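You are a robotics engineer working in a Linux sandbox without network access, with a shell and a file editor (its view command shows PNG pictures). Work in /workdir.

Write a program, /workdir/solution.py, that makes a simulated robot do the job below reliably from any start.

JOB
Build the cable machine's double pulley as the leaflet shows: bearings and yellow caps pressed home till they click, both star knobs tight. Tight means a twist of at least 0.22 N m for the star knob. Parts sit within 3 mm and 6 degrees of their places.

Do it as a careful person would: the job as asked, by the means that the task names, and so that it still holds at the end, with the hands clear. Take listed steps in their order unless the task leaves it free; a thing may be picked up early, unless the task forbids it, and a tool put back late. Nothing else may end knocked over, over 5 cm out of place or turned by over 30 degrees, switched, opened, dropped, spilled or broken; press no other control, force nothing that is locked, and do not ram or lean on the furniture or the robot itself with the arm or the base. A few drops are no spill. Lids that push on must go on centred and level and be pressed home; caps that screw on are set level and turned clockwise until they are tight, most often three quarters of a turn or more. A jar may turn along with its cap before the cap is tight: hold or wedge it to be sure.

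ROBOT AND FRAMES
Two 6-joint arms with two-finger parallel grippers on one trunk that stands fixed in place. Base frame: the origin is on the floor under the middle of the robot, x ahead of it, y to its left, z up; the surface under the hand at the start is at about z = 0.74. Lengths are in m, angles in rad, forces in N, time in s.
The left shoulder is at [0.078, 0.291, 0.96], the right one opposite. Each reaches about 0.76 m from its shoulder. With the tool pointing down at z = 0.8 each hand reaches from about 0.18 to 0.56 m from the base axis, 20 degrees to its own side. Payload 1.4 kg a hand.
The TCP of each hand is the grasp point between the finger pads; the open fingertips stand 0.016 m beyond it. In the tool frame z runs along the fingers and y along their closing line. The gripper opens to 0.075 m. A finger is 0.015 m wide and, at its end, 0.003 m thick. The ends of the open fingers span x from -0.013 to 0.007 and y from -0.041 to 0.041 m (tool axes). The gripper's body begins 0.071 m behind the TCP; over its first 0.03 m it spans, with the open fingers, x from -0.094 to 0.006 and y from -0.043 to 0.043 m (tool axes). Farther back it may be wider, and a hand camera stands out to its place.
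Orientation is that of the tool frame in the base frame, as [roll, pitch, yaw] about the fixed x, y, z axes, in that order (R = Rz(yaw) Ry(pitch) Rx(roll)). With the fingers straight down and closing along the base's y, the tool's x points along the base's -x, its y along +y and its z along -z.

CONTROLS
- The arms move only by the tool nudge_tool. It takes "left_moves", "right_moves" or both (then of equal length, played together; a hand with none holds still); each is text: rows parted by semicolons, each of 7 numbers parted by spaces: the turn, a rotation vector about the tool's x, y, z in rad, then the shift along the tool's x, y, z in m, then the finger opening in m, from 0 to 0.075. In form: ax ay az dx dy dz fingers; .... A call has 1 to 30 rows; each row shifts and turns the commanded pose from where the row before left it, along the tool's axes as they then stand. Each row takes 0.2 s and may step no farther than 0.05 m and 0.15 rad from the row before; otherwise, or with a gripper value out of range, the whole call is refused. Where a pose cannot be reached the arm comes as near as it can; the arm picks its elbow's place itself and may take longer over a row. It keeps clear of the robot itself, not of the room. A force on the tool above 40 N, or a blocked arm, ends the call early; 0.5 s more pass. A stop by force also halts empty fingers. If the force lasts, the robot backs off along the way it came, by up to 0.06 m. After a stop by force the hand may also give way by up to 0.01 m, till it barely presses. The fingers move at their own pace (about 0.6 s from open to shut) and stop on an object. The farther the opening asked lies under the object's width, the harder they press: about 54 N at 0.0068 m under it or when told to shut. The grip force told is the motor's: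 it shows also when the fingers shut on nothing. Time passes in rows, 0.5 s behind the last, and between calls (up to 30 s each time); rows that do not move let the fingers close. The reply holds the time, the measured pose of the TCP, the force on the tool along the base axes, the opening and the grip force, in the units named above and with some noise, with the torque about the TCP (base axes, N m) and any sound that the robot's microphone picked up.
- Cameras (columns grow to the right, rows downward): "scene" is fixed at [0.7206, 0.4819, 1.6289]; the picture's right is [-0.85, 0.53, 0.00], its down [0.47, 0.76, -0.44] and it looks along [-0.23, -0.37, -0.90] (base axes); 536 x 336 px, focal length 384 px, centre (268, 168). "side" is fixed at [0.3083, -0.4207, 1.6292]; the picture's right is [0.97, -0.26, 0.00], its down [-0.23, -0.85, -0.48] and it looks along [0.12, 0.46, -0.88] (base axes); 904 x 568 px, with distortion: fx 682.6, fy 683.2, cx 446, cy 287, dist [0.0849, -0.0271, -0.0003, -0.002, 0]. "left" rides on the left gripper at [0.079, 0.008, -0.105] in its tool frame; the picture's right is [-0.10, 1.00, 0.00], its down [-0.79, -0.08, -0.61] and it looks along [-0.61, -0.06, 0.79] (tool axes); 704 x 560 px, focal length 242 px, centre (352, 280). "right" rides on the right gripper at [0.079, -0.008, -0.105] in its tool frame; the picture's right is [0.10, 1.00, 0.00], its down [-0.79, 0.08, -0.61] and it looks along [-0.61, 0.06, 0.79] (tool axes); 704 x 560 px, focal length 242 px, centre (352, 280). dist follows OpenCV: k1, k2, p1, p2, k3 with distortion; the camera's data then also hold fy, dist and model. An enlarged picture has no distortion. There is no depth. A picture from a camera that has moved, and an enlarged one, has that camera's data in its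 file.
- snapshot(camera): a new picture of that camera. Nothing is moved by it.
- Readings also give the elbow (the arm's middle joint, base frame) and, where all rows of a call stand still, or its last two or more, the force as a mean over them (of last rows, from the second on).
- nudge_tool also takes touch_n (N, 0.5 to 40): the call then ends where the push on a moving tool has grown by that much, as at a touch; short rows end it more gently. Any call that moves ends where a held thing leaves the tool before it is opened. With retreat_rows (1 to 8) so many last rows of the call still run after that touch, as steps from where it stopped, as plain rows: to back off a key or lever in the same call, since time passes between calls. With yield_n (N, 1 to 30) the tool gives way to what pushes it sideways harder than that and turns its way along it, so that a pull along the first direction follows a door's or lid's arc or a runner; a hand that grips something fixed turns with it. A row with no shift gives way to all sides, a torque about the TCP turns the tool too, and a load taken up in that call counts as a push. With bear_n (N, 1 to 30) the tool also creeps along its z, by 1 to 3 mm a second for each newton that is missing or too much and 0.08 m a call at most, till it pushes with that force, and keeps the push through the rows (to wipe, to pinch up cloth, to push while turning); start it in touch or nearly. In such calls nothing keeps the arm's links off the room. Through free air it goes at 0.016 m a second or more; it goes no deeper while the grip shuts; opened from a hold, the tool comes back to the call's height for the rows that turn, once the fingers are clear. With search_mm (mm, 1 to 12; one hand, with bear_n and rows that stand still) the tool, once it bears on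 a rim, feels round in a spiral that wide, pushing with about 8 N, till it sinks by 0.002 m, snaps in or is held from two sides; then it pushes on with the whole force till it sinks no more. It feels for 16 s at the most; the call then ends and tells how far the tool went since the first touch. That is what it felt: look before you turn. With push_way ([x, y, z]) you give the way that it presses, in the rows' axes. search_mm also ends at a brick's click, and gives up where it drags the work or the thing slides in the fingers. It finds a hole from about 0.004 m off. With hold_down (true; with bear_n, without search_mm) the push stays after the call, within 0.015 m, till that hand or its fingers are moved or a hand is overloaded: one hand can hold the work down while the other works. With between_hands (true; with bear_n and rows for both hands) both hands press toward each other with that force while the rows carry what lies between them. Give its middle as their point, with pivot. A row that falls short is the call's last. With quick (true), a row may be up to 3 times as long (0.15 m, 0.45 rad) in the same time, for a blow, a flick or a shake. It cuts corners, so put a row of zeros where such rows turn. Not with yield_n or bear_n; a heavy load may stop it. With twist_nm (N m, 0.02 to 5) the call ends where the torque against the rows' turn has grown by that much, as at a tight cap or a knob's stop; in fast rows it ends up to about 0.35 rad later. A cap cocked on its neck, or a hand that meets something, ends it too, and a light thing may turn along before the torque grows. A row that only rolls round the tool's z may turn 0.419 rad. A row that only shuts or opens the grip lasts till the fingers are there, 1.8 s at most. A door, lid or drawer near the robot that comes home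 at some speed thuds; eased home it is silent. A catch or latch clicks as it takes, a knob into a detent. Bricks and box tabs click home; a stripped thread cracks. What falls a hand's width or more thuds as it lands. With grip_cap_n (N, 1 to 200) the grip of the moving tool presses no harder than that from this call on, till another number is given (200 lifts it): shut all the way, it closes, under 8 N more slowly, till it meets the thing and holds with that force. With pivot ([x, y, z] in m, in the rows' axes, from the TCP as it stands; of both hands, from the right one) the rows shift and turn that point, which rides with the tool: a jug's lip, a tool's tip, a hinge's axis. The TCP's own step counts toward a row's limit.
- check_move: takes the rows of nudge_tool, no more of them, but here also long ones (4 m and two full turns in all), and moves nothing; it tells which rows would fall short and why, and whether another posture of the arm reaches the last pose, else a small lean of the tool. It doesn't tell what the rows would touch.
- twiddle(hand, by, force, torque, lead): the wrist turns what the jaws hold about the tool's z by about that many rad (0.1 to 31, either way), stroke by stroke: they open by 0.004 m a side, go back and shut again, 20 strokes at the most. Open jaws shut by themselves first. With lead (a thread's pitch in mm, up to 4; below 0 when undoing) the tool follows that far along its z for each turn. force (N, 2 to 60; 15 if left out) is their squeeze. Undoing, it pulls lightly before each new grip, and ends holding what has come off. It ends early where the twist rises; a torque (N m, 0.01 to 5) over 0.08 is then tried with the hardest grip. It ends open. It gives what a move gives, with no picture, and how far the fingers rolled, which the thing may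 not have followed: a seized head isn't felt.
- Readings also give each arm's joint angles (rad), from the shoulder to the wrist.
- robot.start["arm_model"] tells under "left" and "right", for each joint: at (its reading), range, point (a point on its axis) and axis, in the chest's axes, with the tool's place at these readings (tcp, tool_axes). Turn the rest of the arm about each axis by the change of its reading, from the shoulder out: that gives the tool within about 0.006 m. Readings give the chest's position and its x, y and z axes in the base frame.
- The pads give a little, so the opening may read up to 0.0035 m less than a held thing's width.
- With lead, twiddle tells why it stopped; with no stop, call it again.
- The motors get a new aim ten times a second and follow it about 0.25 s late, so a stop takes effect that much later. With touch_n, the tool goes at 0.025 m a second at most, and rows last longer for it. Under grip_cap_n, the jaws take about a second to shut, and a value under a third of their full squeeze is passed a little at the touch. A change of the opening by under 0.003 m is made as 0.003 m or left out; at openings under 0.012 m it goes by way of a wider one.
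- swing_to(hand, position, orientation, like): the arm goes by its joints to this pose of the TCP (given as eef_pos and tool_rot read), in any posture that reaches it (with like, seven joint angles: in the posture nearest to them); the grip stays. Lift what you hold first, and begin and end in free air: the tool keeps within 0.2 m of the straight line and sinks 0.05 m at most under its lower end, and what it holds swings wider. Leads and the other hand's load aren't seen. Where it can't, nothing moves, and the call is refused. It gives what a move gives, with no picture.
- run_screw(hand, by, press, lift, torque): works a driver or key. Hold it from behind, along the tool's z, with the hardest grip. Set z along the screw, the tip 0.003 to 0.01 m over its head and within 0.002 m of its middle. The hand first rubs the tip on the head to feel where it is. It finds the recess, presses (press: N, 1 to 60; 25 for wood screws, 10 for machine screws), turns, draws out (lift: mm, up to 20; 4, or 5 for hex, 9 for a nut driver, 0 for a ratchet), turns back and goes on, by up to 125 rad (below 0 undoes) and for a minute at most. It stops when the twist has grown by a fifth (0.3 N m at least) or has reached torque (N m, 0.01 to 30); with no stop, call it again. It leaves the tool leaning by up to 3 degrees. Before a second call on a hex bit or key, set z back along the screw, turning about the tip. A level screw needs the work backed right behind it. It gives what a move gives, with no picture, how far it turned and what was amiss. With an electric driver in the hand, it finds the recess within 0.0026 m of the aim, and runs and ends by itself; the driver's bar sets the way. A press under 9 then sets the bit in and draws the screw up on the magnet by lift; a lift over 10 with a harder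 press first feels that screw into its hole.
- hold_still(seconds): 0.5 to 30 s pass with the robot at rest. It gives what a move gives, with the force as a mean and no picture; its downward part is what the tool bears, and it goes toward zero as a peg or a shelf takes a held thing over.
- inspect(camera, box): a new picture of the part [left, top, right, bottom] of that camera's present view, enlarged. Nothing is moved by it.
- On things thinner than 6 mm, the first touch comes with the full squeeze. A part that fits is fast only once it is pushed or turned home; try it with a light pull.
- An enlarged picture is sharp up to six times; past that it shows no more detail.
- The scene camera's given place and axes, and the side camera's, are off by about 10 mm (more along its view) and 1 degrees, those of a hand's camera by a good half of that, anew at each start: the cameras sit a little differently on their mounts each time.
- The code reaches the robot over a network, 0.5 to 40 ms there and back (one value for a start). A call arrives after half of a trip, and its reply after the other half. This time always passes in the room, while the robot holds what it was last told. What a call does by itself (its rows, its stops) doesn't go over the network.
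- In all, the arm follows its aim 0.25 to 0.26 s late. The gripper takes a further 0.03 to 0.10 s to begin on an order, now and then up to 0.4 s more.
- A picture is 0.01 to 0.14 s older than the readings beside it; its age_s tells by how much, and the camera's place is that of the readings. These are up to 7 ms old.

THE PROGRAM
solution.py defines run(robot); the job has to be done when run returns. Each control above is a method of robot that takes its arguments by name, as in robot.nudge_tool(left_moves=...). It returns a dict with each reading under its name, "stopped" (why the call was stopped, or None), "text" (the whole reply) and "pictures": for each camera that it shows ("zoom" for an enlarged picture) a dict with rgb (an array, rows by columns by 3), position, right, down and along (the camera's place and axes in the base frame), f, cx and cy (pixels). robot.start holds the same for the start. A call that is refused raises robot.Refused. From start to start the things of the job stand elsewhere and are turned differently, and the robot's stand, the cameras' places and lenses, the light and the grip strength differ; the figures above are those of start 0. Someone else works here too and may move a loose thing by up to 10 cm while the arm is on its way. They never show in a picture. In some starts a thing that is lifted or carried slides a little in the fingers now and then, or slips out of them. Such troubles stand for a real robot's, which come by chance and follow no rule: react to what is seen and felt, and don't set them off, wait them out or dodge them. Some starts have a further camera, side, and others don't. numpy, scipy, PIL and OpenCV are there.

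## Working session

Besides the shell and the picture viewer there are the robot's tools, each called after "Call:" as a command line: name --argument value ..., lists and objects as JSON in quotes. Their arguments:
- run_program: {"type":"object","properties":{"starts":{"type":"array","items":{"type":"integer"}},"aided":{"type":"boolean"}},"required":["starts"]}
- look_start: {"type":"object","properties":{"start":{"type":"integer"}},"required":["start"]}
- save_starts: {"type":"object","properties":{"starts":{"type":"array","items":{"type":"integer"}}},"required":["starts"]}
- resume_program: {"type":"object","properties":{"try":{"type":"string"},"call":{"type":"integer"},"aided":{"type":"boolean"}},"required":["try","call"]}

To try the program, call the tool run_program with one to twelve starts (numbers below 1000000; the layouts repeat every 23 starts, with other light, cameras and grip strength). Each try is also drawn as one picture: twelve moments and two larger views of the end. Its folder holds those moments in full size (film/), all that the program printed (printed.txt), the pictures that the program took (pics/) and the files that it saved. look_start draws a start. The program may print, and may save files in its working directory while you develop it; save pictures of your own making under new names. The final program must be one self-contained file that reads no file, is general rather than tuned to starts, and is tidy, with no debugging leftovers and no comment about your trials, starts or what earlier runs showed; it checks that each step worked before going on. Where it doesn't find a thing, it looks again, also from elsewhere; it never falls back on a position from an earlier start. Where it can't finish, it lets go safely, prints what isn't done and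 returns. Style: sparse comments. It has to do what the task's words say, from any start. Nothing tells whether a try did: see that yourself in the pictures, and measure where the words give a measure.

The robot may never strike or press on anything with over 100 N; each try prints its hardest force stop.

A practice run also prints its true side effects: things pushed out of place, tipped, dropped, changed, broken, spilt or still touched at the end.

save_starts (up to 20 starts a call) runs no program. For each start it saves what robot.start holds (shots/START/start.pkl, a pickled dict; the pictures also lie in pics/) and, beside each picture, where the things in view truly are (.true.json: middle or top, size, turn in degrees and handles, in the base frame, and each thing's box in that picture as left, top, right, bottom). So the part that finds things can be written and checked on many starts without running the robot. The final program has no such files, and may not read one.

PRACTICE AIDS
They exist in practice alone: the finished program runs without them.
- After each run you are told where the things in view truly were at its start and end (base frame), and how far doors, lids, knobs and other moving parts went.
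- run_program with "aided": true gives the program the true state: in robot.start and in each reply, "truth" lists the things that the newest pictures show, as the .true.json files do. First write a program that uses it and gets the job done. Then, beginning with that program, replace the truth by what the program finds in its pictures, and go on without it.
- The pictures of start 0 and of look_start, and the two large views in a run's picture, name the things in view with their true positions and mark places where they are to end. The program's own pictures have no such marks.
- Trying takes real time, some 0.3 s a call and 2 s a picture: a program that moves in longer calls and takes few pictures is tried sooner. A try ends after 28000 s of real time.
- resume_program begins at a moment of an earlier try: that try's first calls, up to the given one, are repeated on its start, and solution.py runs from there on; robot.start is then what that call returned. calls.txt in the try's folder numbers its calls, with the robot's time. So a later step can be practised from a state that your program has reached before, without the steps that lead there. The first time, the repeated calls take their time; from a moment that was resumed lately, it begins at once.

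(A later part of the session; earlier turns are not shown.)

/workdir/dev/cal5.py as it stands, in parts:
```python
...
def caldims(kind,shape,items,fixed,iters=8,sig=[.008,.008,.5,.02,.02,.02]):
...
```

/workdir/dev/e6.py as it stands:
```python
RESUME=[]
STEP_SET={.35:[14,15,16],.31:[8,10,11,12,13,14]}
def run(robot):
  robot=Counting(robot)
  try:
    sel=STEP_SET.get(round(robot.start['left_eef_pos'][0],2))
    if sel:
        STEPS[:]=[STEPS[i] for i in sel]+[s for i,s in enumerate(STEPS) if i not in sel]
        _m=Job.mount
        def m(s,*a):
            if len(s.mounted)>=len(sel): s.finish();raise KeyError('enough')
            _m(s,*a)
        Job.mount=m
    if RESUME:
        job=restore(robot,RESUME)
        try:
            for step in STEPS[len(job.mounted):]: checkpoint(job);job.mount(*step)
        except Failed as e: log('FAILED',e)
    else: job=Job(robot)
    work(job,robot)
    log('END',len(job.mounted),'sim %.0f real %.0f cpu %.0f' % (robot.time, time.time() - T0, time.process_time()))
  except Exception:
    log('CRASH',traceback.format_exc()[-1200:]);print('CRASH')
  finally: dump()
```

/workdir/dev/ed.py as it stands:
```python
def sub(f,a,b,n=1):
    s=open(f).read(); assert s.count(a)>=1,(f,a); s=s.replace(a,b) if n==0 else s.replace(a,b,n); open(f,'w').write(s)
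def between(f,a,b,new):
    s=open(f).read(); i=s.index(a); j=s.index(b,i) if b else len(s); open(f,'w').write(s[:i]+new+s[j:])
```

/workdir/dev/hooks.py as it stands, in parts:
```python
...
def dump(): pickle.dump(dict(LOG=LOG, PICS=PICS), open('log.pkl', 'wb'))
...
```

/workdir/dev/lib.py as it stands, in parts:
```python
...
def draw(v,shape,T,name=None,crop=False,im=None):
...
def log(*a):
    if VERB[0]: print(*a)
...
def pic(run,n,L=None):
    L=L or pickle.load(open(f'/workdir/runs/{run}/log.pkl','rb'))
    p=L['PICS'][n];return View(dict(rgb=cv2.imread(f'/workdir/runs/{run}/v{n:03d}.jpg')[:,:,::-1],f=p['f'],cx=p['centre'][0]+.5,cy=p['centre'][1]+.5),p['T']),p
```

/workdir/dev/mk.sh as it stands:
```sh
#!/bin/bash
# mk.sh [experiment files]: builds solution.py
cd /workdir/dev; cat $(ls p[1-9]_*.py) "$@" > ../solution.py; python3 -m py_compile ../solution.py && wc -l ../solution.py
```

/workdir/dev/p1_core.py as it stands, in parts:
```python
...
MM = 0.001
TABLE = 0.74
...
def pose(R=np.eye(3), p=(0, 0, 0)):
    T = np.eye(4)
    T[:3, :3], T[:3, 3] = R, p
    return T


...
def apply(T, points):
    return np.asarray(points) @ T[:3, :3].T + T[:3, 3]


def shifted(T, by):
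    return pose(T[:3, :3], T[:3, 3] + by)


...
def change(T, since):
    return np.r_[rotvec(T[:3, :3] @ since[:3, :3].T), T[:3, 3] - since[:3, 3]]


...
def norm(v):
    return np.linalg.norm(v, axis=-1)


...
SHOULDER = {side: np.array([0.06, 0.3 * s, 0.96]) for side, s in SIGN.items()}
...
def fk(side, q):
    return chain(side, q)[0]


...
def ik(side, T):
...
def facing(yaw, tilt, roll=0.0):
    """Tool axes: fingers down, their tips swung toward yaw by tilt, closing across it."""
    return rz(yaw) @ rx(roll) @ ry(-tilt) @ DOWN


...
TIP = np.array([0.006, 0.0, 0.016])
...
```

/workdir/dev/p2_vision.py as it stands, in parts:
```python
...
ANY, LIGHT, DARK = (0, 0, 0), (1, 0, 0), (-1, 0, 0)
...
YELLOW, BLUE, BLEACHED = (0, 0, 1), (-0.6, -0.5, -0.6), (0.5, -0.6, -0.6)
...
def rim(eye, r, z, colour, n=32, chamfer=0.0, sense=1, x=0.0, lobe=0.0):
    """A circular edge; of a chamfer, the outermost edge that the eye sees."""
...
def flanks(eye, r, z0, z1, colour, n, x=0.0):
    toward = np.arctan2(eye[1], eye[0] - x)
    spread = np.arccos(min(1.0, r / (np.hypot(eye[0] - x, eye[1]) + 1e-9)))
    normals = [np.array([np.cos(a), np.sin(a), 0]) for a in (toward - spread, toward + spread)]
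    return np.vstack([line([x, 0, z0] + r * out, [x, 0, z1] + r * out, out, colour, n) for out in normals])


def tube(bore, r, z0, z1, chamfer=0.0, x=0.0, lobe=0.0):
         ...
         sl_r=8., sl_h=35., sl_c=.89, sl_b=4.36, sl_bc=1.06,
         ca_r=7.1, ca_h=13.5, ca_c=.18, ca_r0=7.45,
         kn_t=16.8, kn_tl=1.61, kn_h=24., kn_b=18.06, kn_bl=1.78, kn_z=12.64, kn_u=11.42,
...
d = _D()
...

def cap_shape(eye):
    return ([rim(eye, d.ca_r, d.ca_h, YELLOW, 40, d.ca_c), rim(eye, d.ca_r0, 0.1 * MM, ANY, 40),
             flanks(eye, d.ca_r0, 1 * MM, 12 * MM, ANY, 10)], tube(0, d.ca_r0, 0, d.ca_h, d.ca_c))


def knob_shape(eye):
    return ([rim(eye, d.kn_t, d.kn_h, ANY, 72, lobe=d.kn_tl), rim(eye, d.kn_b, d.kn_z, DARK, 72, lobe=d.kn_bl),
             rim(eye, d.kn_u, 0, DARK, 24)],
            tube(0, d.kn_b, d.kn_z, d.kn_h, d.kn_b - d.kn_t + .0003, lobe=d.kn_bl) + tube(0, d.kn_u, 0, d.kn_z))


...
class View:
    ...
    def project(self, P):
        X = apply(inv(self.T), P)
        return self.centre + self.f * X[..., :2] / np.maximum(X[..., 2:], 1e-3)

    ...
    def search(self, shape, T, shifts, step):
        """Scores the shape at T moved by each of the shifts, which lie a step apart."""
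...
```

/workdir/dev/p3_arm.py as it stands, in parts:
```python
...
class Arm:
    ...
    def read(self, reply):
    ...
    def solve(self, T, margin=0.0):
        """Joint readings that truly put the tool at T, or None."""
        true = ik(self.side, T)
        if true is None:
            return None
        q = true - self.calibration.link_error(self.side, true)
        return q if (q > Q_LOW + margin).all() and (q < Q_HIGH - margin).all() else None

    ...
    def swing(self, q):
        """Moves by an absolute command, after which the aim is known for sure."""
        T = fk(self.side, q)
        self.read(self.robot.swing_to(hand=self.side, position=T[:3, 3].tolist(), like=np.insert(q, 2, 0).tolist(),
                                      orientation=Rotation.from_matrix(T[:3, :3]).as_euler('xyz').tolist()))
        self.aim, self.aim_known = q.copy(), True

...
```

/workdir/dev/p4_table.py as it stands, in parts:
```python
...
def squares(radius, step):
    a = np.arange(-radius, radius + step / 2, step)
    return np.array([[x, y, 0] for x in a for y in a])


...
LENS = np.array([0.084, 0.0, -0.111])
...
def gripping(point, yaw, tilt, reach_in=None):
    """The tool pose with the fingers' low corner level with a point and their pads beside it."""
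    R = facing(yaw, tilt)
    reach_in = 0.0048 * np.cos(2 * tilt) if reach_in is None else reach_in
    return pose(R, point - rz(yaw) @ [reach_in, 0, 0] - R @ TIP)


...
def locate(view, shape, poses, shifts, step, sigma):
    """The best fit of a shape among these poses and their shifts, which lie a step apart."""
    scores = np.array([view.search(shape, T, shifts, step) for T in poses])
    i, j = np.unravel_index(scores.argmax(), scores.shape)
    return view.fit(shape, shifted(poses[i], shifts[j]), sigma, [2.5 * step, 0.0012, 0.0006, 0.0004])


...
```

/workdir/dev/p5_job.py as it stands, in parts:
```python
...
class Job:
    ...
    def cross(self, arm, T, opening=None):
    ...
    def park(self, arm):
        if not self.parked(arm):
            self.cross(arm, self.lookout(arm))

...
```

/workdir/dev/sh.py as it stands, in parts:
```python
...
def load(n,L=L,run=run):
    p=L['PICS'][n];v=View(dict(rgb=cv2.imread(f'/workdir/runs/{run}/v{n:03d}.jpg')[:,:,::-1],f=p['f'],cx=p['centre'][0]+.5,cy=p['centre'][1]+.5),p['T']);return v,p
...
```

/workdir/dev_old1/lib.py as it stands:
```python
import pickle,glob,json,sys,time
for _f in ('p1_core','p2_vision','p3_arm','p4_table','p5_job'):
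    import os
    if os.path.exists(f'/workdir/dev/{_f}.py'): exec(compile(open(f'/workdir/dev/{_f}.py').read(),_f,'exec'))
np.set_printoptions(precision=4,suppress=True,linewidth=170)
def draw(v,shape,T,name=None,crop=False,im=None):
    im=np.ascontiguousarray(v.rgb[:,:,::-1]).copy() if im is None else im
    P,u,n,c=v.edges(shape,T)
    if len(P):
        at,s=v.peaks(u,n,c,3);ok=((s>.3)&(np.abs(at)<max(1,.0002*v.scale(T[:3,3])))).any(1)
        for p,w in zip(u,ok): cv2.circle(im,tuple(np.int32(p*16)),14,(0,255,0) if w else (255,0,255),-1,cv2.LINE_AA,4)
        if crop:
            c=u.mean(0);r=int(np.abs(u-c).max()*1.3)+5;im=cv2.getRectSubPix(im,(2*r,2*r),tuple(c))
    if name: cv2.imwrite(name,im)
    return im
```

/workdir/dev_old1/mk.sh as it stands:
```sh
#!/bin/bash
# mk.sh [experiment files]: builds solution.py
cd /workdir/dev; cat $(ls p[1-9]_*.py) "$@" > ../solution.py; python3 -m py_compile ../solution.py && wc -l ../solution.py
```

View /workdir/pics/m.png

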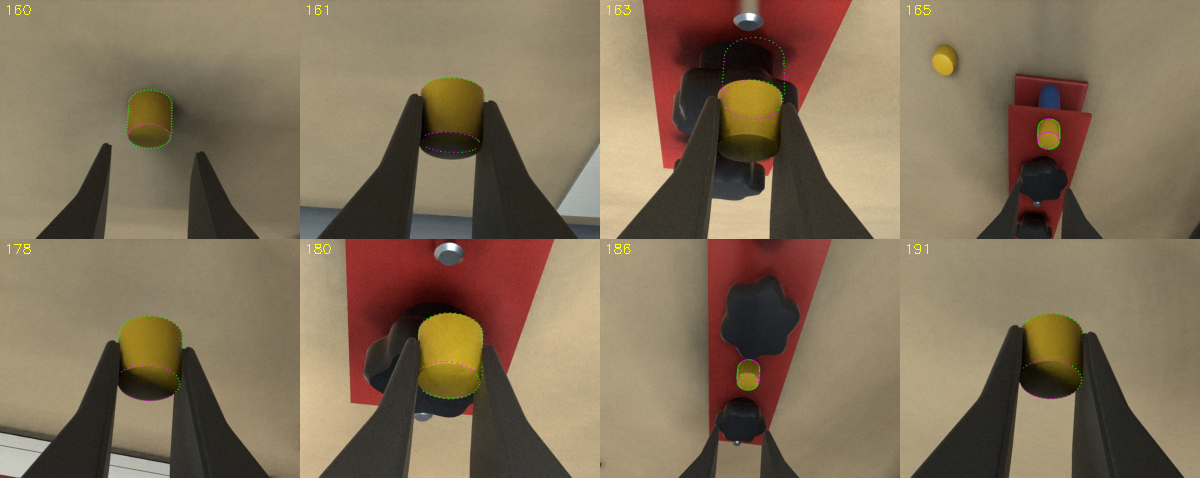

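```bash
cd /workdir/dev; python3 - <<'E'
from ed import *
between('p2_vision.py',"def cap_shape","def knob_shape",'''def cap_shape(eye):
    return ([rim(eye, d.ca_r, d.ca_h, ANY, 36, d.ca_c), rim(eye, d.ca_r0, d.ca_z, YELLOW, 56),
             flanks(eye, d.ca_r0, 1 * MM, 13 * MM, YELLOW, 12)], tube(0, d.ca_r0, 0, d.ca_h, d.ca_c))


''')
sub('p2_vision.py',"ca_r=7.1, ca_h=13.5, ca_c=.18, ca_r0=7.45,","ca_r=7.5, ca_h=14., ca_c=.3, ca_r0=7.5, ca_z=.1,")
E
cat > cal6.py <<'E'
from lib import *
exec(open('cal5.py').read().split("data=pickle.load(open('cal4.pkl','rb'))")[1].split("def grid")[0])
items=[];tags=[]
for run in ('016_start0','016_start2'):
    L=pickle.load(open(f'/workdir/runs/{run}/log.pkl','rb'))
    for n,p in enumerate(L['PICS']):
        F=[f for f in p['fits'] if f['shape']=='cap_shape']
        if not F or p.get('panorama') or p['f']<900: continue
        f=F[0];v,_=pic(run,n,L);v.T=f['cam'];v.hand=f['hand'];T0=f['T0'] if f['sigma'][0]>.02 else f['T']
        if f['quality']<.45: continue
        m=locate(v,cap_shape,[T0],squares(.003,.001),.001,[.02,.02,.1,.005,.005,.005])
        if m.quality>.45: items.append([v,m.T,m.T]);tags.append((run[-1],n,round(m.quality,2)))
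print(tags)
caldims('cap',cap_shape,items,['ca_r0'],sig=[.02,.02,.5,.02,.02,.02])
ims=[cv2.resize(draw(v,cap_shape,T,crop=True),(240,240)) for v,T,_ in items[:15]];ims+=[ims[0]*0]*(15-len(ims))
cv2.imwrite('../pics/m.png',np.vstack([np.hstack(ims[i:i+5]) for i in range(0,15,5)]))
E
python3 cal6.py | cut -c1-420; grep -v "cand\|slab\|SURVEY" ../runs/016_start2/out.txt | awk -F/ '($1>=85&&$1<=110)||($1>=163&&$1<=190)||($1>=262&&$1<=283)||($1>=336&&$1<=343)' | cut -c1-130
```

```text
[('0', 160, np.float64(0.65)), ('0', 161, np.float64(0.74)), ('0', 163, np.float64(0.83)), ('0', 177, np.float64(0.72)), ('0', 178, np.float64(0.64)), ('0', 180, np.float64(0.74)), ('0', 183, np.float64(0.85)), ('0', 184, np.float64(0.88)), ('0', 190, np.float64(0.73)), ('0', 191, np.float64(0.61)), ('0', 193, np.float64(0.68)), ('2', 15, np.float64(0.69)), ('2', 16, np.float64(0.67)), ('2', 18, np.float64(0.7)), ('2
cap [0.95 0.9  0.78 0.91 0.98 0.96 0.9  0.96 0.9  0.94 0.98 0.96 0.91 1.   0.96 0.99 1.   0.95 0.88 0.93 0.95 0.99 0.91] {'ca_r': 6.9, 'ca_h': 13.71, 'ca_c': 0.03, 'ca_z': 0.37} 
  z [-3.  87.2 73.9 -2.6 85.8 81.  55.8 68.4 -1.6 88.9 80.5 -3.2 72.8 83.6 -3.  66.5 75.  -0.3 74.3 -3.5 -3.1 72.1 82.4] 
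  tilt [[-7.0, 2.0], [-7.0, 1.0], [4.0, -1.0], [-4.0, -5.0], [-10.0, 2.0], [0.0, -6.0], [0.0, -8.0], [-0.0, -6.0], [-4.0, -6.0], [-6.0, 1.0], [2.0, -9.0], [-4.0, 1.0], [-6.0, 1.0], [-2.0, -9.0], [1.0, -4.0], [-7.0, 6.0], [-2.0, -8.0], [4.0, -4.0], [-1.0, -2.0], [-5.0, 2.0], [1.0, 1.0], [-7.0, 5.0], [-1.0, -3.0]]
90/21 plate right q 0.92 n 148 [-1.3 0.0 3.0 -1.4 0.7 -0.2]
104/21 aligned (0, 0) [0.5 0.1 -0.1 0.3] [-0.6 -0.2 2.2]
105/21 dipped [1.6 -1.2 -4.9]
106/21 sunk [-0.3 -0.2 5.1] [-0.6  0.4  0.6]
110/22 plate right q 0.92 n 128 [0.1 0.2 -0.3 1.1 -0.4 -0.2]
110/22 mounted cap q 0.05 n 4 [0.0 1.4 12.0] [-0.1 0.9 1000.0]
110/22 FAILED the cap is not on its post ['m', 'mount', 'height_on_post']
163/29 CHECKPOINT 0 sim 232 real 242 cpu 29
167/30 plate right q 0.84 n 107 [2.5 1.0 0.1 -1.5 -0.0 -0.4]
167/30 mounted cap q 0.07 n 6 [0.0 1.1 13.5] [1.0 1.6 1000.0]
167/30 PICK cap right yaw 30 tilt 27 [570.9 -11.7 740.0]
170/31 thing cap q 0.86 n 71 [-0.5 -0.5 2.3 1.5 3.0 -3.1] [572.4 -8.7 736.9]
172/32 thing cap q 0.81 n 67 [0.3 0.1 0.1 0.3 -0.6 0.2] [572.7 -9.2 737.2]
182/32 at [-2.4 -0.9 4.1]
184/32 grip w 13.9 f 31
186/33 load cap q 0.67 n 41 [-1.4 1.6 0.9 0.4 -0.1 -0.9] w 13.9
186/33 THREAD cap -0.081 cost 0.07 yaw 180 [6.2 -0.1 20.2] [-459.5 3.7 -888.2]
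189/34 plate right q 0.90 n 160 [0.7 -1.5 -1.3 0.5 0.5 0.8]
190/35 load cap q 0.48 n 29 [10.6 -148.2 5.2 -4.9 -0.2 7.3] w 13.9
190/35 FAILED the cap is not seen in the hand ['m', 'mount', 'thread', 'see_load']
190/35 PUT cap [340.0 200.0 740.0] 0.26132524258427947
263/45 grip w 13.9 f 31
265/46 load cap q 0.52 n 28 [-0.3 149.1 2.1 -2.8 0.1 7.3] w 13.9
265/46 THREAD cap -0.081 cost 0.07 yaw 180 [1.7 0.1 26.4] [-581.9 5.2 -813.3]
268/47 plate right q 0.95 n 190 [1.5 -1.3 -3.0 0.7 0.8 0.8]
269/48 load cap q 0.51 n 29 [-0.7 -1.2 0.5 -0.1 0.2 0.1] w 13.9
269/48 post q 0.83 n 48 [-0.1 -0.0 0.0]
271/49 plate right q 0.96 n 162 [0.2 -0.4 0.5 -0.3 0.4 -0.3]
277/49 aligned (0, 0) [0.2 0.2 0.8 -2.0] [-0.3 0.0 1.3]
278/49 dipped [1.9 -0.6 -5.1]
279/49 sunk [-2.3 0.9 5.1] [-0.4 -0.9  2.3]
283/50 plate right q 0.94 n 153 [-0.4 -0.3 -3.0 0.6 2.4 0.0]
283/50 mounted cap q 0.02 n 2 [-0.1 0.7 11.7] [-1.2 -0.4 1000.0]
283/50 FAILED the cap is not on its post ['m', 'mount', 'height_on_post']
336/57 CHECKPOINT 0 sim 458 real 472 cpu 54
340/58 plate right q 0.83 n 106 [2.1 1.5 0.2 -1.8 0.2 -0.1]
340/58 mounted cap q 0.02 n 2 [-0.1 0.8 13.8] [0.7 1.4 1000.0]
340/58 PICK cap right yaw 150 tilt 28 [325.2 34.0 740.0]
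343/59 thing cap q 0.39 n 32 [-0.3 0.2 0.0 -0.6 -2.4 -1.2] [324.6 31.6 738.8]
343/59 FAILED the cap is not where it was ['m', 'mount', 'fetch', 'bring', 'carry', 'pick', 'measure', 'see_thing']
```

View /workdir/pics/m.png

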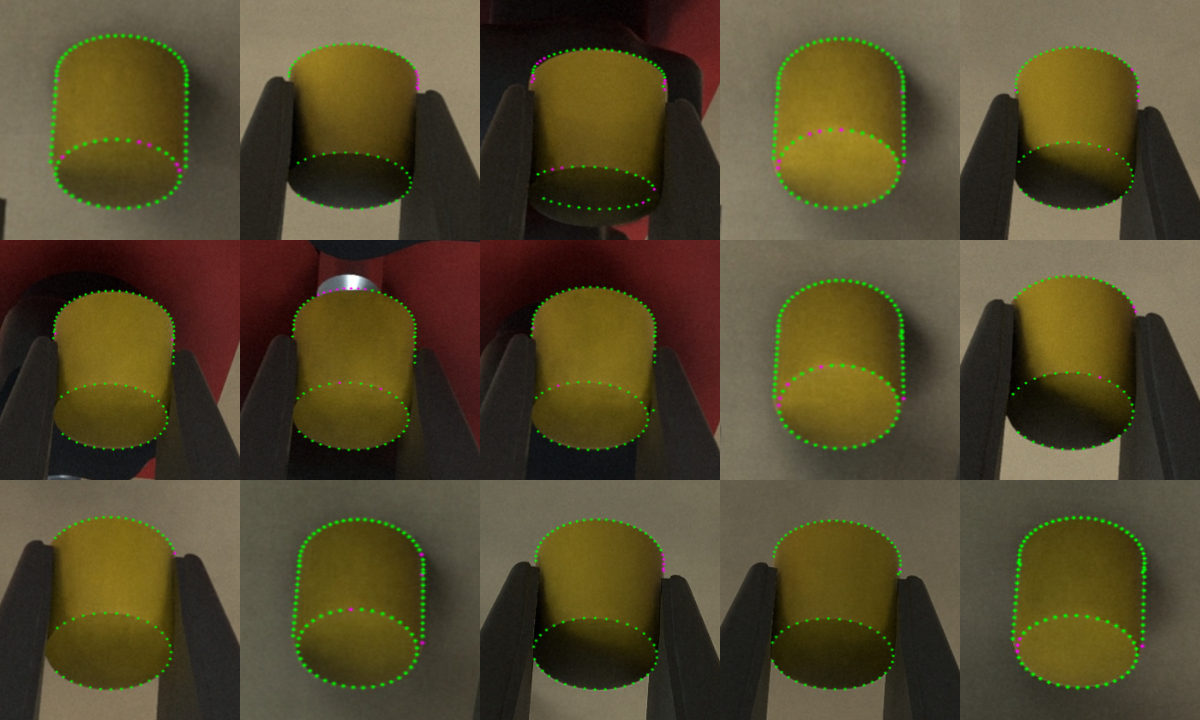

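```bash
cd /workdir/runs; python3 - <<'E'
import re,glob,numpy as np,collections
S=collections.defaultdict(list)
for f in sorted(glob.glob('01[456]_*/out.txt')):
    side=None
    for l in open(f):
        m=re.search(r'PICK (.*) (left|right) yaw',l)
        if m: side=m[2];k=0
        m=re.match(r'\S+ thing (.*?) q ([\d.]+) n (\d+) \[.*\] \[(.*)\]',l)
        if m and side:
            k+=1
            if k==2 and float(m[2])>.6: S[f[:3]+f[9:11].strip('/'),side].append('%s %.1f'%(m[1][:3],float(m[4].split()[2])-740))
for k,v in S.items(): print(k,', '.join(v))
E
grep -h "grip w" 016_start0/out.txt | awk '{print $4}' | tr '\n' ' '; grep -v "cand\|slab" 016_start0/out.txt | grep "THREAD\|dipped\|felt\|sunk" | awk '{ if ($2=="THREAD") printf "\n%s %s %s yaw %s: ", $3,$4,$5,$8; else printf "%s%s,%s,%s ", substr($2,1,1),$3,$4,$5}'
```

```text
('0140', 'left') spa 0.8, spa -1.3, she -2.7, she -0.7, bea -3.3, bea -4.5, spa -3.2, spa -4.5, spa -1.8, sle 0.3, cov 8.5, cov -2.8, cov 2.1
('0140', 'right') sle -1.1, sle -2.5
('0142', 'right') sle -2.1, sle -3.1, sle -3.4, cov -1.5
('0142', 'left') cov 15.1
('0147', 'right') sta -2.6, sta -2.4, sta -2.5, sta -2.7
('0148', 'left') she -1.6, bea -3.0
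('0152', 'left') cov 15.2
('0152', 'right') cov -1.5, sta -4.5, sta -1.8
('0160', 'left') spa -0.8, spa 1.3, she -3.2, she -0.5, bea -3.4, bea -3.4, spa -3.1, spa -5.4, spa -1.5, sle -3.1, cov 7.8, cov -1.4
('0160', 'right') sle -2.8, sle -1.9, sta -3.6, sta -2.1, cap -2.8, cap -2.0, cap -1.0
('0162', 'right') cap -2.9, cap -2.8, cap 0.1, cap -3.7, cap -3.0
('0165', 'left') spa 0.7, spa 3.4, she -0.5, she -0.1, bea -1.6
('0167', 'right') sle -4.1, sle -6.5, sta -4.4
('0167', 'left') cov 14.3, cov 0.2, sta -1.9
7.6 17.8 17.6 57.0 57.2 28.6 28.6 17.4 17.8 17.8 14.8 14.8 14.8 70.0 55.8 38.0 38.0 38.0 38.0 38.0 38.0 38.0 38.0 38.0 38.0 38.0 38.0 38.0 37.8 38.0 38.0 38.0 38.0 38.0 38.0 38.0 38.0 38.0 38.0 38.0 38.0 38.0 38.0 14.0 14.0 14.0 
spacer -0.041 cost yaw 180: d[0.5,-0.6,-0.1] f[1.2,0.3,-5.5] s[0.2,-0.1,42.5] s[0.8,-0.2,23.4] s[0.3,0.1,3.9] s[0.6,-0.3,1.3] 
spacer 0.041 cost yaw 180: d[0.3,0.0,-0.5] f[1.0,0.9,-6.0] s[-0.1,0.5,41.7] s[-0.1,0.5,22.0] s[0.4,0.0,2.8] s[-0.1,0.2,1.5] 
sheave -0.041 cost yaw 205: d[0.2,1.5,-4.1] s[-1.5,0.6,36.2] s[-0.9,0.4,16.7] s[-0.6,0.2,1.1] 
sheave 0.041 cost yaw 180: d[0.9,0.7,-2.2] f[0.9,1.0,-7.0] s[-0.2,-0.2,34.5] s[-0.2,-0.4,16.1] s[-0.3,-0.1,0.2] 
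bearing -0.041 cost yaw 180: d[0.5,0.6,-1.9] f[-1.3,0.8,-5.9] s[-0.9,0.0,25.3] s[-1.3,0.3,6.8] s[-1.4,0.2,6.3] f[-1.8,0.5,6.5] 
bearing 0.041 cost yaw 180: d[-0.1,0.6,-1.6] f[-1.0,1.2,-6.9] s[-1.0,-0.3,24.0] s[-0.9,-0.0,5.4] s[-1.3,-0.3,5.0] 
spacer -0.041 cost yaw 180: d[-0.3,0.1,-0.4] f[0.2,0.4,-6.3] s[0.1,0.1,16.3] s[-0.1,0.1,0.9] 
spacer 0.041 cost yaw 180: d[0.6,0.5,-2.8] f[1.0,1.4,-8.1] s[0.8,0.1,1.9] s[0.2,0.4,1.3] 
sleeve -0.081 cost yaw 180: d[0.7,0.0,-2.3] f[-0.4,0.7,-9.0] s[-0.5,-0.1,20.7] s[-1.0,0.4,0.5] 
sleeve 0.0 cost yaw 0: d[-0.8,0.6,-2.2] f[-0.0,0.4,-6.9] s[0.3,0.3,37.0] s[0.1,-0.3,16.3] s[0.2,0.2,0.3] 
sleeve 0.081 cost yaw 0: d[-0.1,0.6,-1.8] f[0.3,0.5,-5.5] s[0.4,-0.3,37.4] s[0.6,-0.4,20.0] s[0.7,-0.8,2.4] s[0.8,-0.4,1.2] 
cover plate 0.0 yaw yaw: d[0.1,0.9,-2.2] f[-0.6,1.5,-5.1] s[-0.7,0.5,9.2] s[0.1,-0.0,0.7] 
star knob -0.041 yaw yaw: d[-1.0,0.9,-3.5] f[-1.3,0.9,-6.9] s[-1.2,0.8,8.3] 
star knob 0.041 yaw yaw: d[-0.3,0.7,-1.7] f[-1.3,1.1,-6.2] s[-1.4,0.6,8.9] 
cap -0.081 cost yaw 0: d[-2.6,1.8,-6.5] s[-0.7,-0.8,-2.4] 
cap 0.0 cost yaw 0: d[0.6,-0.5,1.9] f[0.6,-0.7,2.0] f[0.9,-0.7,2.0] f[2.2,0.8,2.3] d[-0.5,-0.2,1.4] f[-2.2,0.5,-3.2] f[-2.0,0.1,-6.2] s[-1.7,-0.3,3.9] 
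cap 0.081 cost yaw 0: d[-0.7,-0.2,-1.4] f[0.1,0.2,-4.7] s[0.6,-0.0,1.9] s[1.2,0.0,1.9] 
```

```bash
cd /workdir/dev; python3 - <<'E'
from ed import *
between('p2_vision.py',"def cap_shape","def knob_shape",'''def cap_shape(eye):
    return ([rim(eye, 6.9 * MM, 13.7 * MM, ANY, 36), rim(eye, 7.5 * MM, 0.35 * MM, YELLOW, 56),
             flanks(eye, 7.5 * MM, 1 * MM, 13 * MM, YELLOW, 12)], tube(0, 7.5 * MM, 0, 13.7 * MM, 0.6 * MM))


''')
E
cat > dk.py <<'E'
from lib import *
ims=[]
for run,at in (('016_start5',(.17,.3,.8)),('016_start0',(.15,.25,.8)),('014_start8',(.15,-.2,.8)),('016_start7',(.15,-.25,.8))):
    v,_=pic(run,0);im=np.ascontiguousarray(v.rgb[:,:,::-1]);im=np.uint8(255*(im/255)**.55)
    for z,c in ((.905,(0,0,255)),(.74,(0,255,0))):
        P=np.array([[-.1,.44,z],[.2,.44,z],[.2,-.44,z],[-.1,-.44,z]]);cv2.polylines(im,[np.int32(v.project(P))],False,c,1)
    for s in SHOULDER.values(): cv2.circle(im,tuple(np.int32(v.project(s))),5,(255,0,0),2)
    ims.append(cv2.getRectSubPix(im,(620,520),tuple(v.project(np.array(at)))))
cv2.imwrite('../pics/m.png',np.vstack([np.hstack(ims[:2]),np.hstack(ims[2:])]))
E
python3 dk.py
```

```text
(no output)
```

View /workdir/pics/m.png

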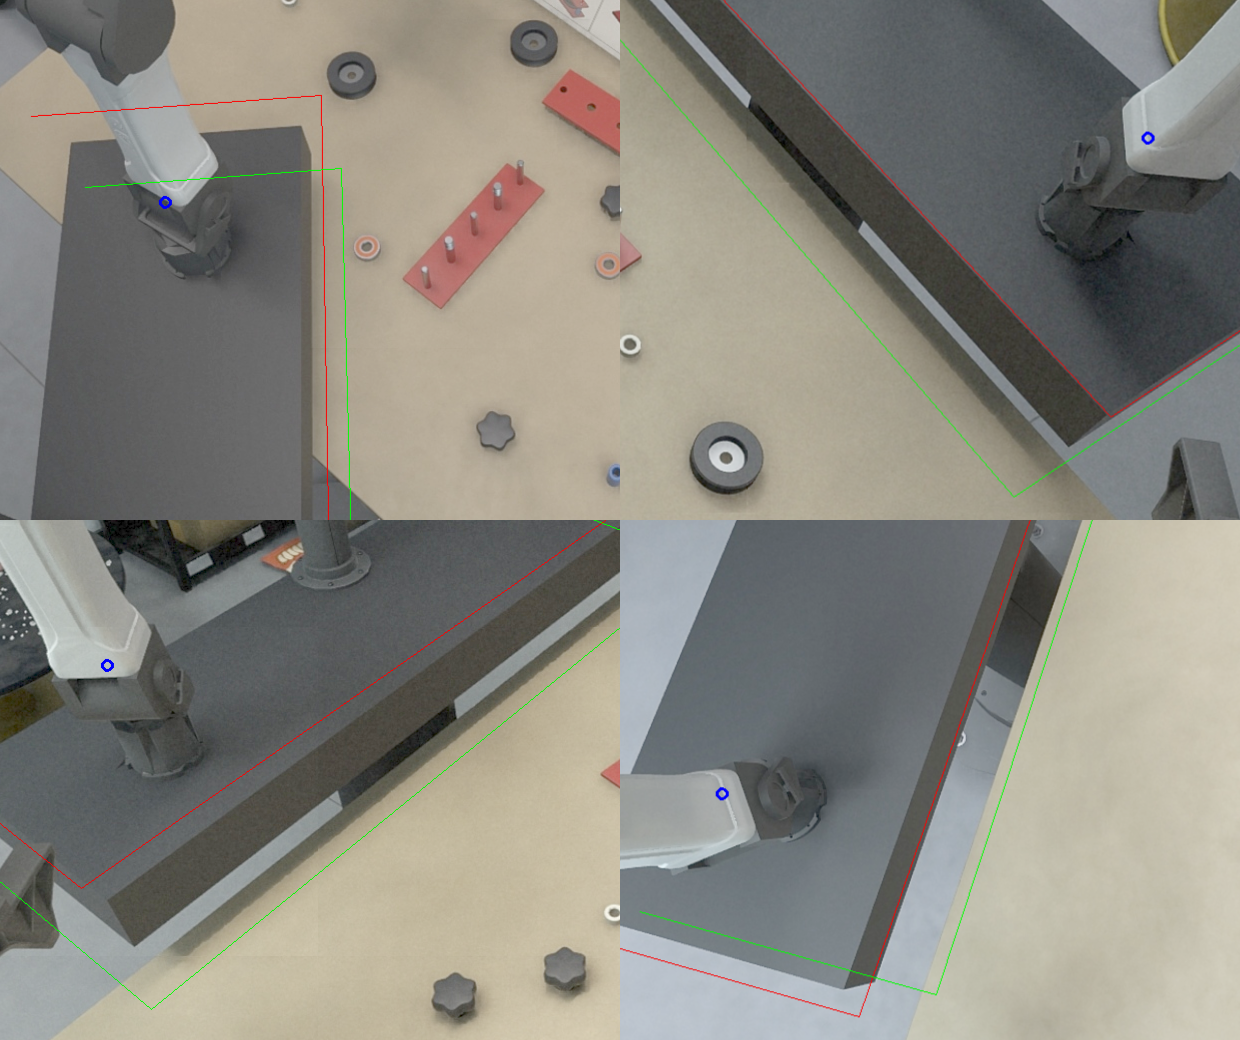

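```bash
cd /workdir/dev; cat >> dk.py <<'E'
def ray(run,at,px):
    v,_=pic(run,0);c=v.project(np.array(at))-[309.5,259.5]+px;d=v.T[:3,:3]@np.r_[(c-v.centre)/v.f,1];return v.T[:3,3],d/norm(d)
def tri(*R):
    A=sum(np.eye(3)-np.outer(d,d) for o,d in R);b=sum((np.eye(3)-np.outer(d,d))@o for o,d in R);p=np.linalg.solve(A,b);return p,[round(norm(np.cross(p-o,d)),4) for o,d in R]
a=('016_start5',(.17,.3,.8));b=('016_start0',(.15,.25,.8));c=('014_start8',(.15,-.2,.8));e=('016_start7',(.15,-.25,.8))
print(tri(ray(*a,(302,126)),ray(*b,(488,414))),tri(ray(*a,(311,157)),ray(*b,(448,446))))
print(tri(ray(*c,(107,380)),ray(*e,(226,469))),tri(ray(*c,(134,425)),ray(*e,(254,461))))
# the corners in lookout views of calibrated hand cameras
for run in ('016_start5','016_start0','016_start2'):
    L=pickle.load(open(f'/workdir/runs/{run}/log.pkl','rb'))
    print(run,[(n,p['side'],np.round(p['T'][:3,3],2).tolist(),round(np.degrees(np.arctan2(p['T'][1,2],p['T'][0,2])))) for n,p in enumerate(L['PICS']) if p.get('panorama')==2][:5])
E
python3 dk.py
```

```text
(array([0.1706, 0.4329, 0.8603]), [np.float64(0.0024), np.float64(0.0024)]) (array([0.1692, 0.4316, 0.793 ]), [np.float64(0.0033), np.float64(0.0033)])
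(array([ 0.1684, -0.4268,  0.8549]), [np.float64(0.0081), np.float64(0.0081)]) (array([ 0.1657, -0.426 ,  0.7911]), [np.float64(0.0095), np.float64(0.0095)])
016_start5 [(54, 'left', [0.26, 0.33, 1.09], 2), (55, 'left', [0.23, 0.2, 1.09], -39), (62, 'right', [0.23, -0.19, 1.09], 39), (63, 'left', [0.19, 0.45, 1.09], 42), (68, 'left', [0.26, 0.33, 1.09], 2)]
016_start0 [(168, 'right', [0.23, -0.2, 1.09], 38), (169, 'left', [0.23, 0.19, 1.08], -40), (170, 'right', [0.26, -0.33, 1.09], -1), (171, 'left', [0.26, 0.33, 1.08], 1), (172, 'right', [0.19, -0.45, 1.09], -42)]
016_start2 [(24, 'left', [0.23, 0.19, 1.09], -40), (25, 'right', [0.23, -0.19, 1.09], 41), (26, 'left', [0.26, 0.33, 1.09], 0), (27, 'right', [0.26, -0.32, 1.09], 0), (28, 'left', [0.19, 0.45, 1.09], 40)]
```

```bash
cd /workdir/dev; python3 - <<'E'
from ed import *
f='p4_table.py'
between(f,"LENS = np.array","def clearance",'''LENS = np.array([0.084, 0.0, -0.111])
HULL = np.array([LENS, TIP] + [[x, y, z] for x in (-0.094, -0.044, 0.006) for y in (-0.046, 0.046) for z in (-0.071, -0.12, -0.17)]
                + [[x, y, -0.03] for x in (-0.044, 0.006) for y in (-0.046, 0.046)])


def off_deck(P):
    """How far a place on the table is from the robot's deck."""
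    return np.maximum(P[..., 0] - 0.17, np.abs(P[..., 1]) - 0.43)


def deck_room(T):
    """Room between the hand and the robot's deck."""
    P = apply(T, HULL)
    out = np.c_[P[:, 0] - 0.17, np.abs(P[:, 1]) - 0.43, P[:, 2] - 0.86]
    return np.min(norm(np.maximum(out, 0)) + np.minimum(out.max(1), 0) - 0.028 * (np.arange(len(P)) == 0))


''')
E
cat > e7.py <<'E'
def run(robot):
    job=Job(robot);rng=np.random.default_rng(0);rows=[]
    for a in job.arms: job.park(a)
    arm=job.arms[0];n=0
    arm.swing(ik('left',pose(facing(0,.3),(.33,.25,.95))))
    while n<150:
        p=np.array([rng.uniform(.12,.32),rng.uniform(-.1,.6),TABLE+rng.choice([.002,.05])]);yaw=rng.uniform(-2.2,2.2);tilt=rng.uniform(.1,.9)
        T=gripping(p,yaw,tilt);q=arm.solve(T,.05);room=deck_room(T)
        if q is None or not -.02<room<.04: continue
        H=shifted(T,[.04,0,.1])
        if arm.solve(H,.02) is None: continue
        before=fk('left',arm.aim);R=[]
        for G in (pose(T[:3,:3],(.36,.25,.95)),H,T):
            dd=change(G,before);Rt=before[:3,:3].T;R.append(np.r_[Rt@dd[:3],Rt@dd[3:],.04]);before=G
        try: t=robot.check_move(left_moves='; '.join(' '.join('%.5f'%v for v in r) for r in R))['text']
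        except robot.Refused as e: t='REF '+str(e)
        n+=1;rows.append((room,p,yaw,tilt,q,t))
    pickle.dump(rows,open('rows.pkl','wb'))
E
./mk.sh hooks.py e7.py
```

```text
1911 ../solution.py
```

Call:
run_program --starts '[5]' --aided true

```text
start 5: the program ran to its end; ended at 12 s after 155 calls; force stops 0; side effects: none; picture: runs/017_start5/film.png
truly, at the start (base frame, m): axle plate middle [0.337, 0.344, 0.77], turned -134.0 degrees; axle spacer middle [0.536, 0.272, 0.744], turned 87.0 degrees; axle spacer middle [0.242, 0.698, 0.744], turned 122.0 degrees; cable sheave middle [0.204, 0.56, 0.749], turned 171.0 degrees; axle spacer middle [0.42, 0.728, 0.744], turned 137.0 degrees; axle spacer middle [0.128, 0.68, 0.744], turned 179.0 degrees; cable sheave middle [0.426, 0.587, 0.749], turned -44.0 degrees; guard sleeve middle [0.459, 0.063, 0.757], turned 177.0 degrees; guard sleeve middle [0.623, 0.313, 0.757], turned 155.0 degrees; guard sleeve middle [0.654, 0.291, 0.757], turned 110.0 degrees; cover plate middle [0.514, 0.459, 0.756], turned -42.0 degrees; ball bearing middle [0.481, 0.292, 0.744], turned -171.0 degrees; star knob middle [0.343, 0.117, 0.752], turned -109.0 degrees; ball bearing middle [0.217, 0.335, 0.744], turned 96.0 degrees; star knob middle [0.5, 0.364, 0.752], turned -29.0 degrees; post cap middle [0.584, 0.157, 0.747], turned -90.0 degrees
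truly, at the end (base frame, m): axle plate middle [0.337, 0.344, 0.77], turned -134.0 degrees; axle spacer middle [0.536, 0.272, 0.744], turned 87.0 degrees; axle spacer middle [0.242, 0.698, 0.744], turned 122.0 degrees; cable sheave middle [0.204, 0.56, 0.749], turned 171.0 degrees; axle spacer middle [0.42, 0.728, 0.744], turned 137.0 degrees; axle spacer middle [0.128, 0.68, 0.744], turned 179.0 degrees; cable sheave middle [0.426, 0.587, 0.749], turned -44.0 degrees; guard sleeve middle [0.459, 0.063, 0.757], turned 177.0 degrees; guard sleeve middle [0.623, 0.313, 0.757], turned 155.0 degrees; guard sleeve middle [0.654, 0.291, 0.757], turned 110.0 degrees; cover plate middle [0.514, 0.459, 0.756], turned -42.0 degrees; ball bearing middle [0.481, 0.292, 0.744], turned -171.0 degrees; star knob middle [0.343, 0.117, 0.752], turned -109.0 degrees; ball bearing middle [0.217, 0.335, 0.744], turned 96.0 degrees; star knob middle [0.5, 0.364, 0.752], turned -29.0 degrees; post cap middle [0.584, 0.157, 0.747], turned -90.0 degrees
```

```bash
cd /workdir/dev; ls; wc -l p*.py hooks.py e6.py; cat mk.sh; cat p1_core.py
```

```text
an1.py
an10.py
an2.py
an3.py
an4.py
an5.py
an6.py
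an7.py
an8.py
an9.py
base0.py
cal1.pkl
cal1.py
cal2.py
cal3.py
cal4.pkl
cal4.py
cal5.py
cal6.py
calf.py
dk.py
e1.py
e2.py
e3.py
e4.py
e5.py
e6.py
e7.py
ed.py
hooks.py
kin0.py
lay.py
lf.py
lib.py
mk.sh
mont.py
old_p5.txt
p1_core.py
p2_vision.py
p3_arm.py
p4_table.py
p5_job.py
plot.py
sh.py
t1.py
t2.py
t3.py
t4.py
vis0.py
  179 p1_core.py
  329 p2_vision.py
  257 p3_arm.py
  260 p4_table.py
  790 p5_job.py
   21 plot.py
   78 hooks.py
   24 e6.py
 1938 total
#!/bin/bash
# mk.sh [experiment files]: builds solution.py
cd /workdir/dev; cat $(ls p[1-9]_*.py) "$@" > ../solution.py; python3 -m py_compile ../solution.py && wc -l ../solution.py
"""Builds the cable machine's double pulley with two soft arms and their hand cameras."""
from collections import Counter

import cv2
import numpy as np
from scipy.spatial import cKDTree
from scipy.spatial.transform import Rotation

MM = 0.001
TABLE = 0.74
UP = np.array([0.0, 0.0, 1.0])


class Failed(Exception):
    """A step did not work."""


# ---------------------------------------------------------------- geometry

def rx(a):
    c, s = np.cos(a), np.sin(a)
    return np.array([[1, 0, 0], [0, c, -s], [0, s, c]])


def ry(a):
    c, s = np.cos(a), np.sin(a)
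    return np.array([[c, 0, s], [0, 1, 0], [-s, 0, c]])


def rz(a):
    c, s = np.cos(a), np.sin(a)
    return np.array([[c, -s, 0], [s, c, 0], [0, 0, 1]])


def turn(w):
    return Rotation.from_rotvec(w).as_matrix()


def rotvec(R):
    return Rotation.from_matrix(R).as_rotvec()


def pose(R=np.eye(3), p=(0, 0, 0)):
    T = np.eye(4)
    T[:3, :3], T[:3, 3] = R, p
    return T


def inv(T):
    return pose(T[:3, :3].T, -T[:3, :3].T @ T[:3, 3])


def apply(T, points):
    return np.asarray(points) @ T[:3, :3].T + T[:3, 3]


def shifted(T, by):
    return pose(T[:3, :3], T[:3, 3] + by)


def changed(T, d):
    """T turned about its own origin by d[:3] and shifted by d[3:]."""
    return pose(turn(d[:3]) @ T[:3, :3], T[:3, 3] + d[3:])


def change(T, since):
    return np.r_[rotvec(T[:3, :3] @ since[:3, :3].T), T[:3, 3] - since[:3, 3]]


def on_table(x, y, yaw=0.0, height=0.0):
    return pose(rz(yaw), (x, y, TABLE + height))


def heading(T):
    return np.arctan2(T[1, 0], T[0, 0])


def wrap(a, period=2 * np.pi):
    return (a + period / 2) % period - period / 2


def norm(v):
    return np.linalg.norm(v, axis=-1)


# ---------------------------------------------------------------- kinematics

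SIGN = {'left': 1, 'right': -1}
SHOULDER = {side: np.array([0.06, 0.3 * s, 0.96]) for side, s in SIGN.items()}
DOWN = np.diag([-1.0, 1.0, -1.0])
Q_LOW = np.array([-2.2, -1.2, 0.42, -1.47, 0.2, -1.99])
Q_HIGH = np.array([2.2, 1.95, 2.9, 1.47, 2.94, 1.99])


def chain(side, q):
    """The tool's pose, and a point and the direction of each joint axis."""
    s = SIGN[side]
    A = rz(-s * q[0])
    upper = SHOULDER[side] + A @ [0.02, 0, 0]
    elbow = upper + A @ ry(q[1]) @ [0, 0, 0.264]
    fore = elbow + A @ ry(q[1] + q[2] - np.pi / 2) @ [0.245, 0, 0.06]
    B = A @ ry(q[1] + q[2] + q[3] - np.pi)
    wrist = fore + B @ [0, 0, -0.074]
    C = B @ rx(s * (q[4] - np.pi / 2))
    R = C @ rz(s * q[5]) @ DOWN
    points = np.array([SHOULDER[side], upper, elbow, fore, wrist, wrist])
    axes = np.array([-s * UP, A[:, 1], A[:, 1], A[:, 1], s * B[:, 0], s * C[:, 2]])
    return pose(R, wrist + R @ [0.044, 0, 0.1663]), points, axes


def fk(side, q):
    return chain(side, q)[0]


def jacobian(side, q, point=(0, 0, 0)):
    """Turn and shift of a point of the tool for each joint."""
    T, points, axes = chain(side, q)
    return np.c_[axes, np.cross(axes, apply(T, point) - points)].T


def ik(side, T):
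    s = SIGN[side]
    W = apply(T, [-0.044, 0, -0.1663]) - SHOULDER[side]
    azimuth = np.arctan2(W[1], W[0])
    M = rz(-azimuth) @ T[:3, :3] @ DOWN
    pitch = np.arctan2(M[0, 2], M[2, 2])
    r = np.hypot(W[0], W[1]) - 0.02 + 0.074 * np.sin(pitch)
    z = W[2] + 0.074 * np.cos(pitch)
    a, b = 0.264, np.hypot(0.245, 0.06)
    cosine = (r * r + z * z - a * a - b * b) / (2 * a * b)
    if abs(cosine) > 1:
        return None
    bend = np.arccos(cosine)
    upper = np.arctan2(r, z) - np.arctan2(b * np.sin(bend), a + b * cosine)
    elbow = bend + np.arctan2(0.06, 0.245)
    return np.array([-s * azimuth, upper, elbow, pitch - upper - elbow + np.pi,
                     np.pi / 2 - s * np.arcsin(np.clip(M[1, 2], -1, 1)), s * np.arctan2(M[1, 0], M[1, 1])])


def gravity_load(side, q):
    """Rough torque of the arm's own weight on each joint."""
    T, points, axes = chain(side, q)
    masses = ((1.2, (points[1] + points[2]) / 2, 2), (0.9, (points[2] + points[3]) / 2, 3),
              (0.45, points[3], 3), (0.8, apply(T, [-0.04, 0, -0.12]), 6))
    load = np.zeros(6)
    for mass, at, n in masses:
        lever = at - points[:n]
        load[:n] += 9.81 * mass * (axes[:n, 1] * lever[:, 0] - axes[:n, 0] * lever[:, 1])
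    return load


def facing(yaw, tilt, roll=0.0):
    """Tool axes: fingers down, their tips swung toward yaw by tilt, closing across it."""
    return rz(yaw) @ rx(roll) @ ry(-tilt) @ DOWN


def bearing_from(side, p):
    return np.arctan2(p[1] - SHOULDER[side][1], p[0] - SHOULDER[side][0])


def nominal_mount(side):
    s = SIGN[side]
    return pose(rz(0.098 * s) @ ry(-0.6587) @ rz(np.pi / 2), (0.0792, 0.0077 * s, -0.105))


# ---------------------------------------------------------------- the hand's shape

TIP = np.array([0.006, 0.0, 0.016])


def hand_distance(P, opening):
    """Lower bound of the distance from points (tool axes) to fingers and gripper body."""
    x, y, back = P[..., 0], np.abs(P[..., 1]), TIP[2] - P[..., 2]
    out = y - opening / 2
    thick = np.minimum(0.003 + np.maximum(0.16 * back, 0.42 * (back - 0.0135)), 0.024)
    finger = np.maximum.reduce([-back, back - 0.09, x - 0.0065, (-0.0045 - 0.86 * back - x) * 0.76,
                                -out, (out - thick) * 0.92])
    body = np.maximum.reduce([0.087 - back, back - 0.26, x - 0.0065, -0.094 - x, y - 0.046])
    return np.minimum(finger, body)
```

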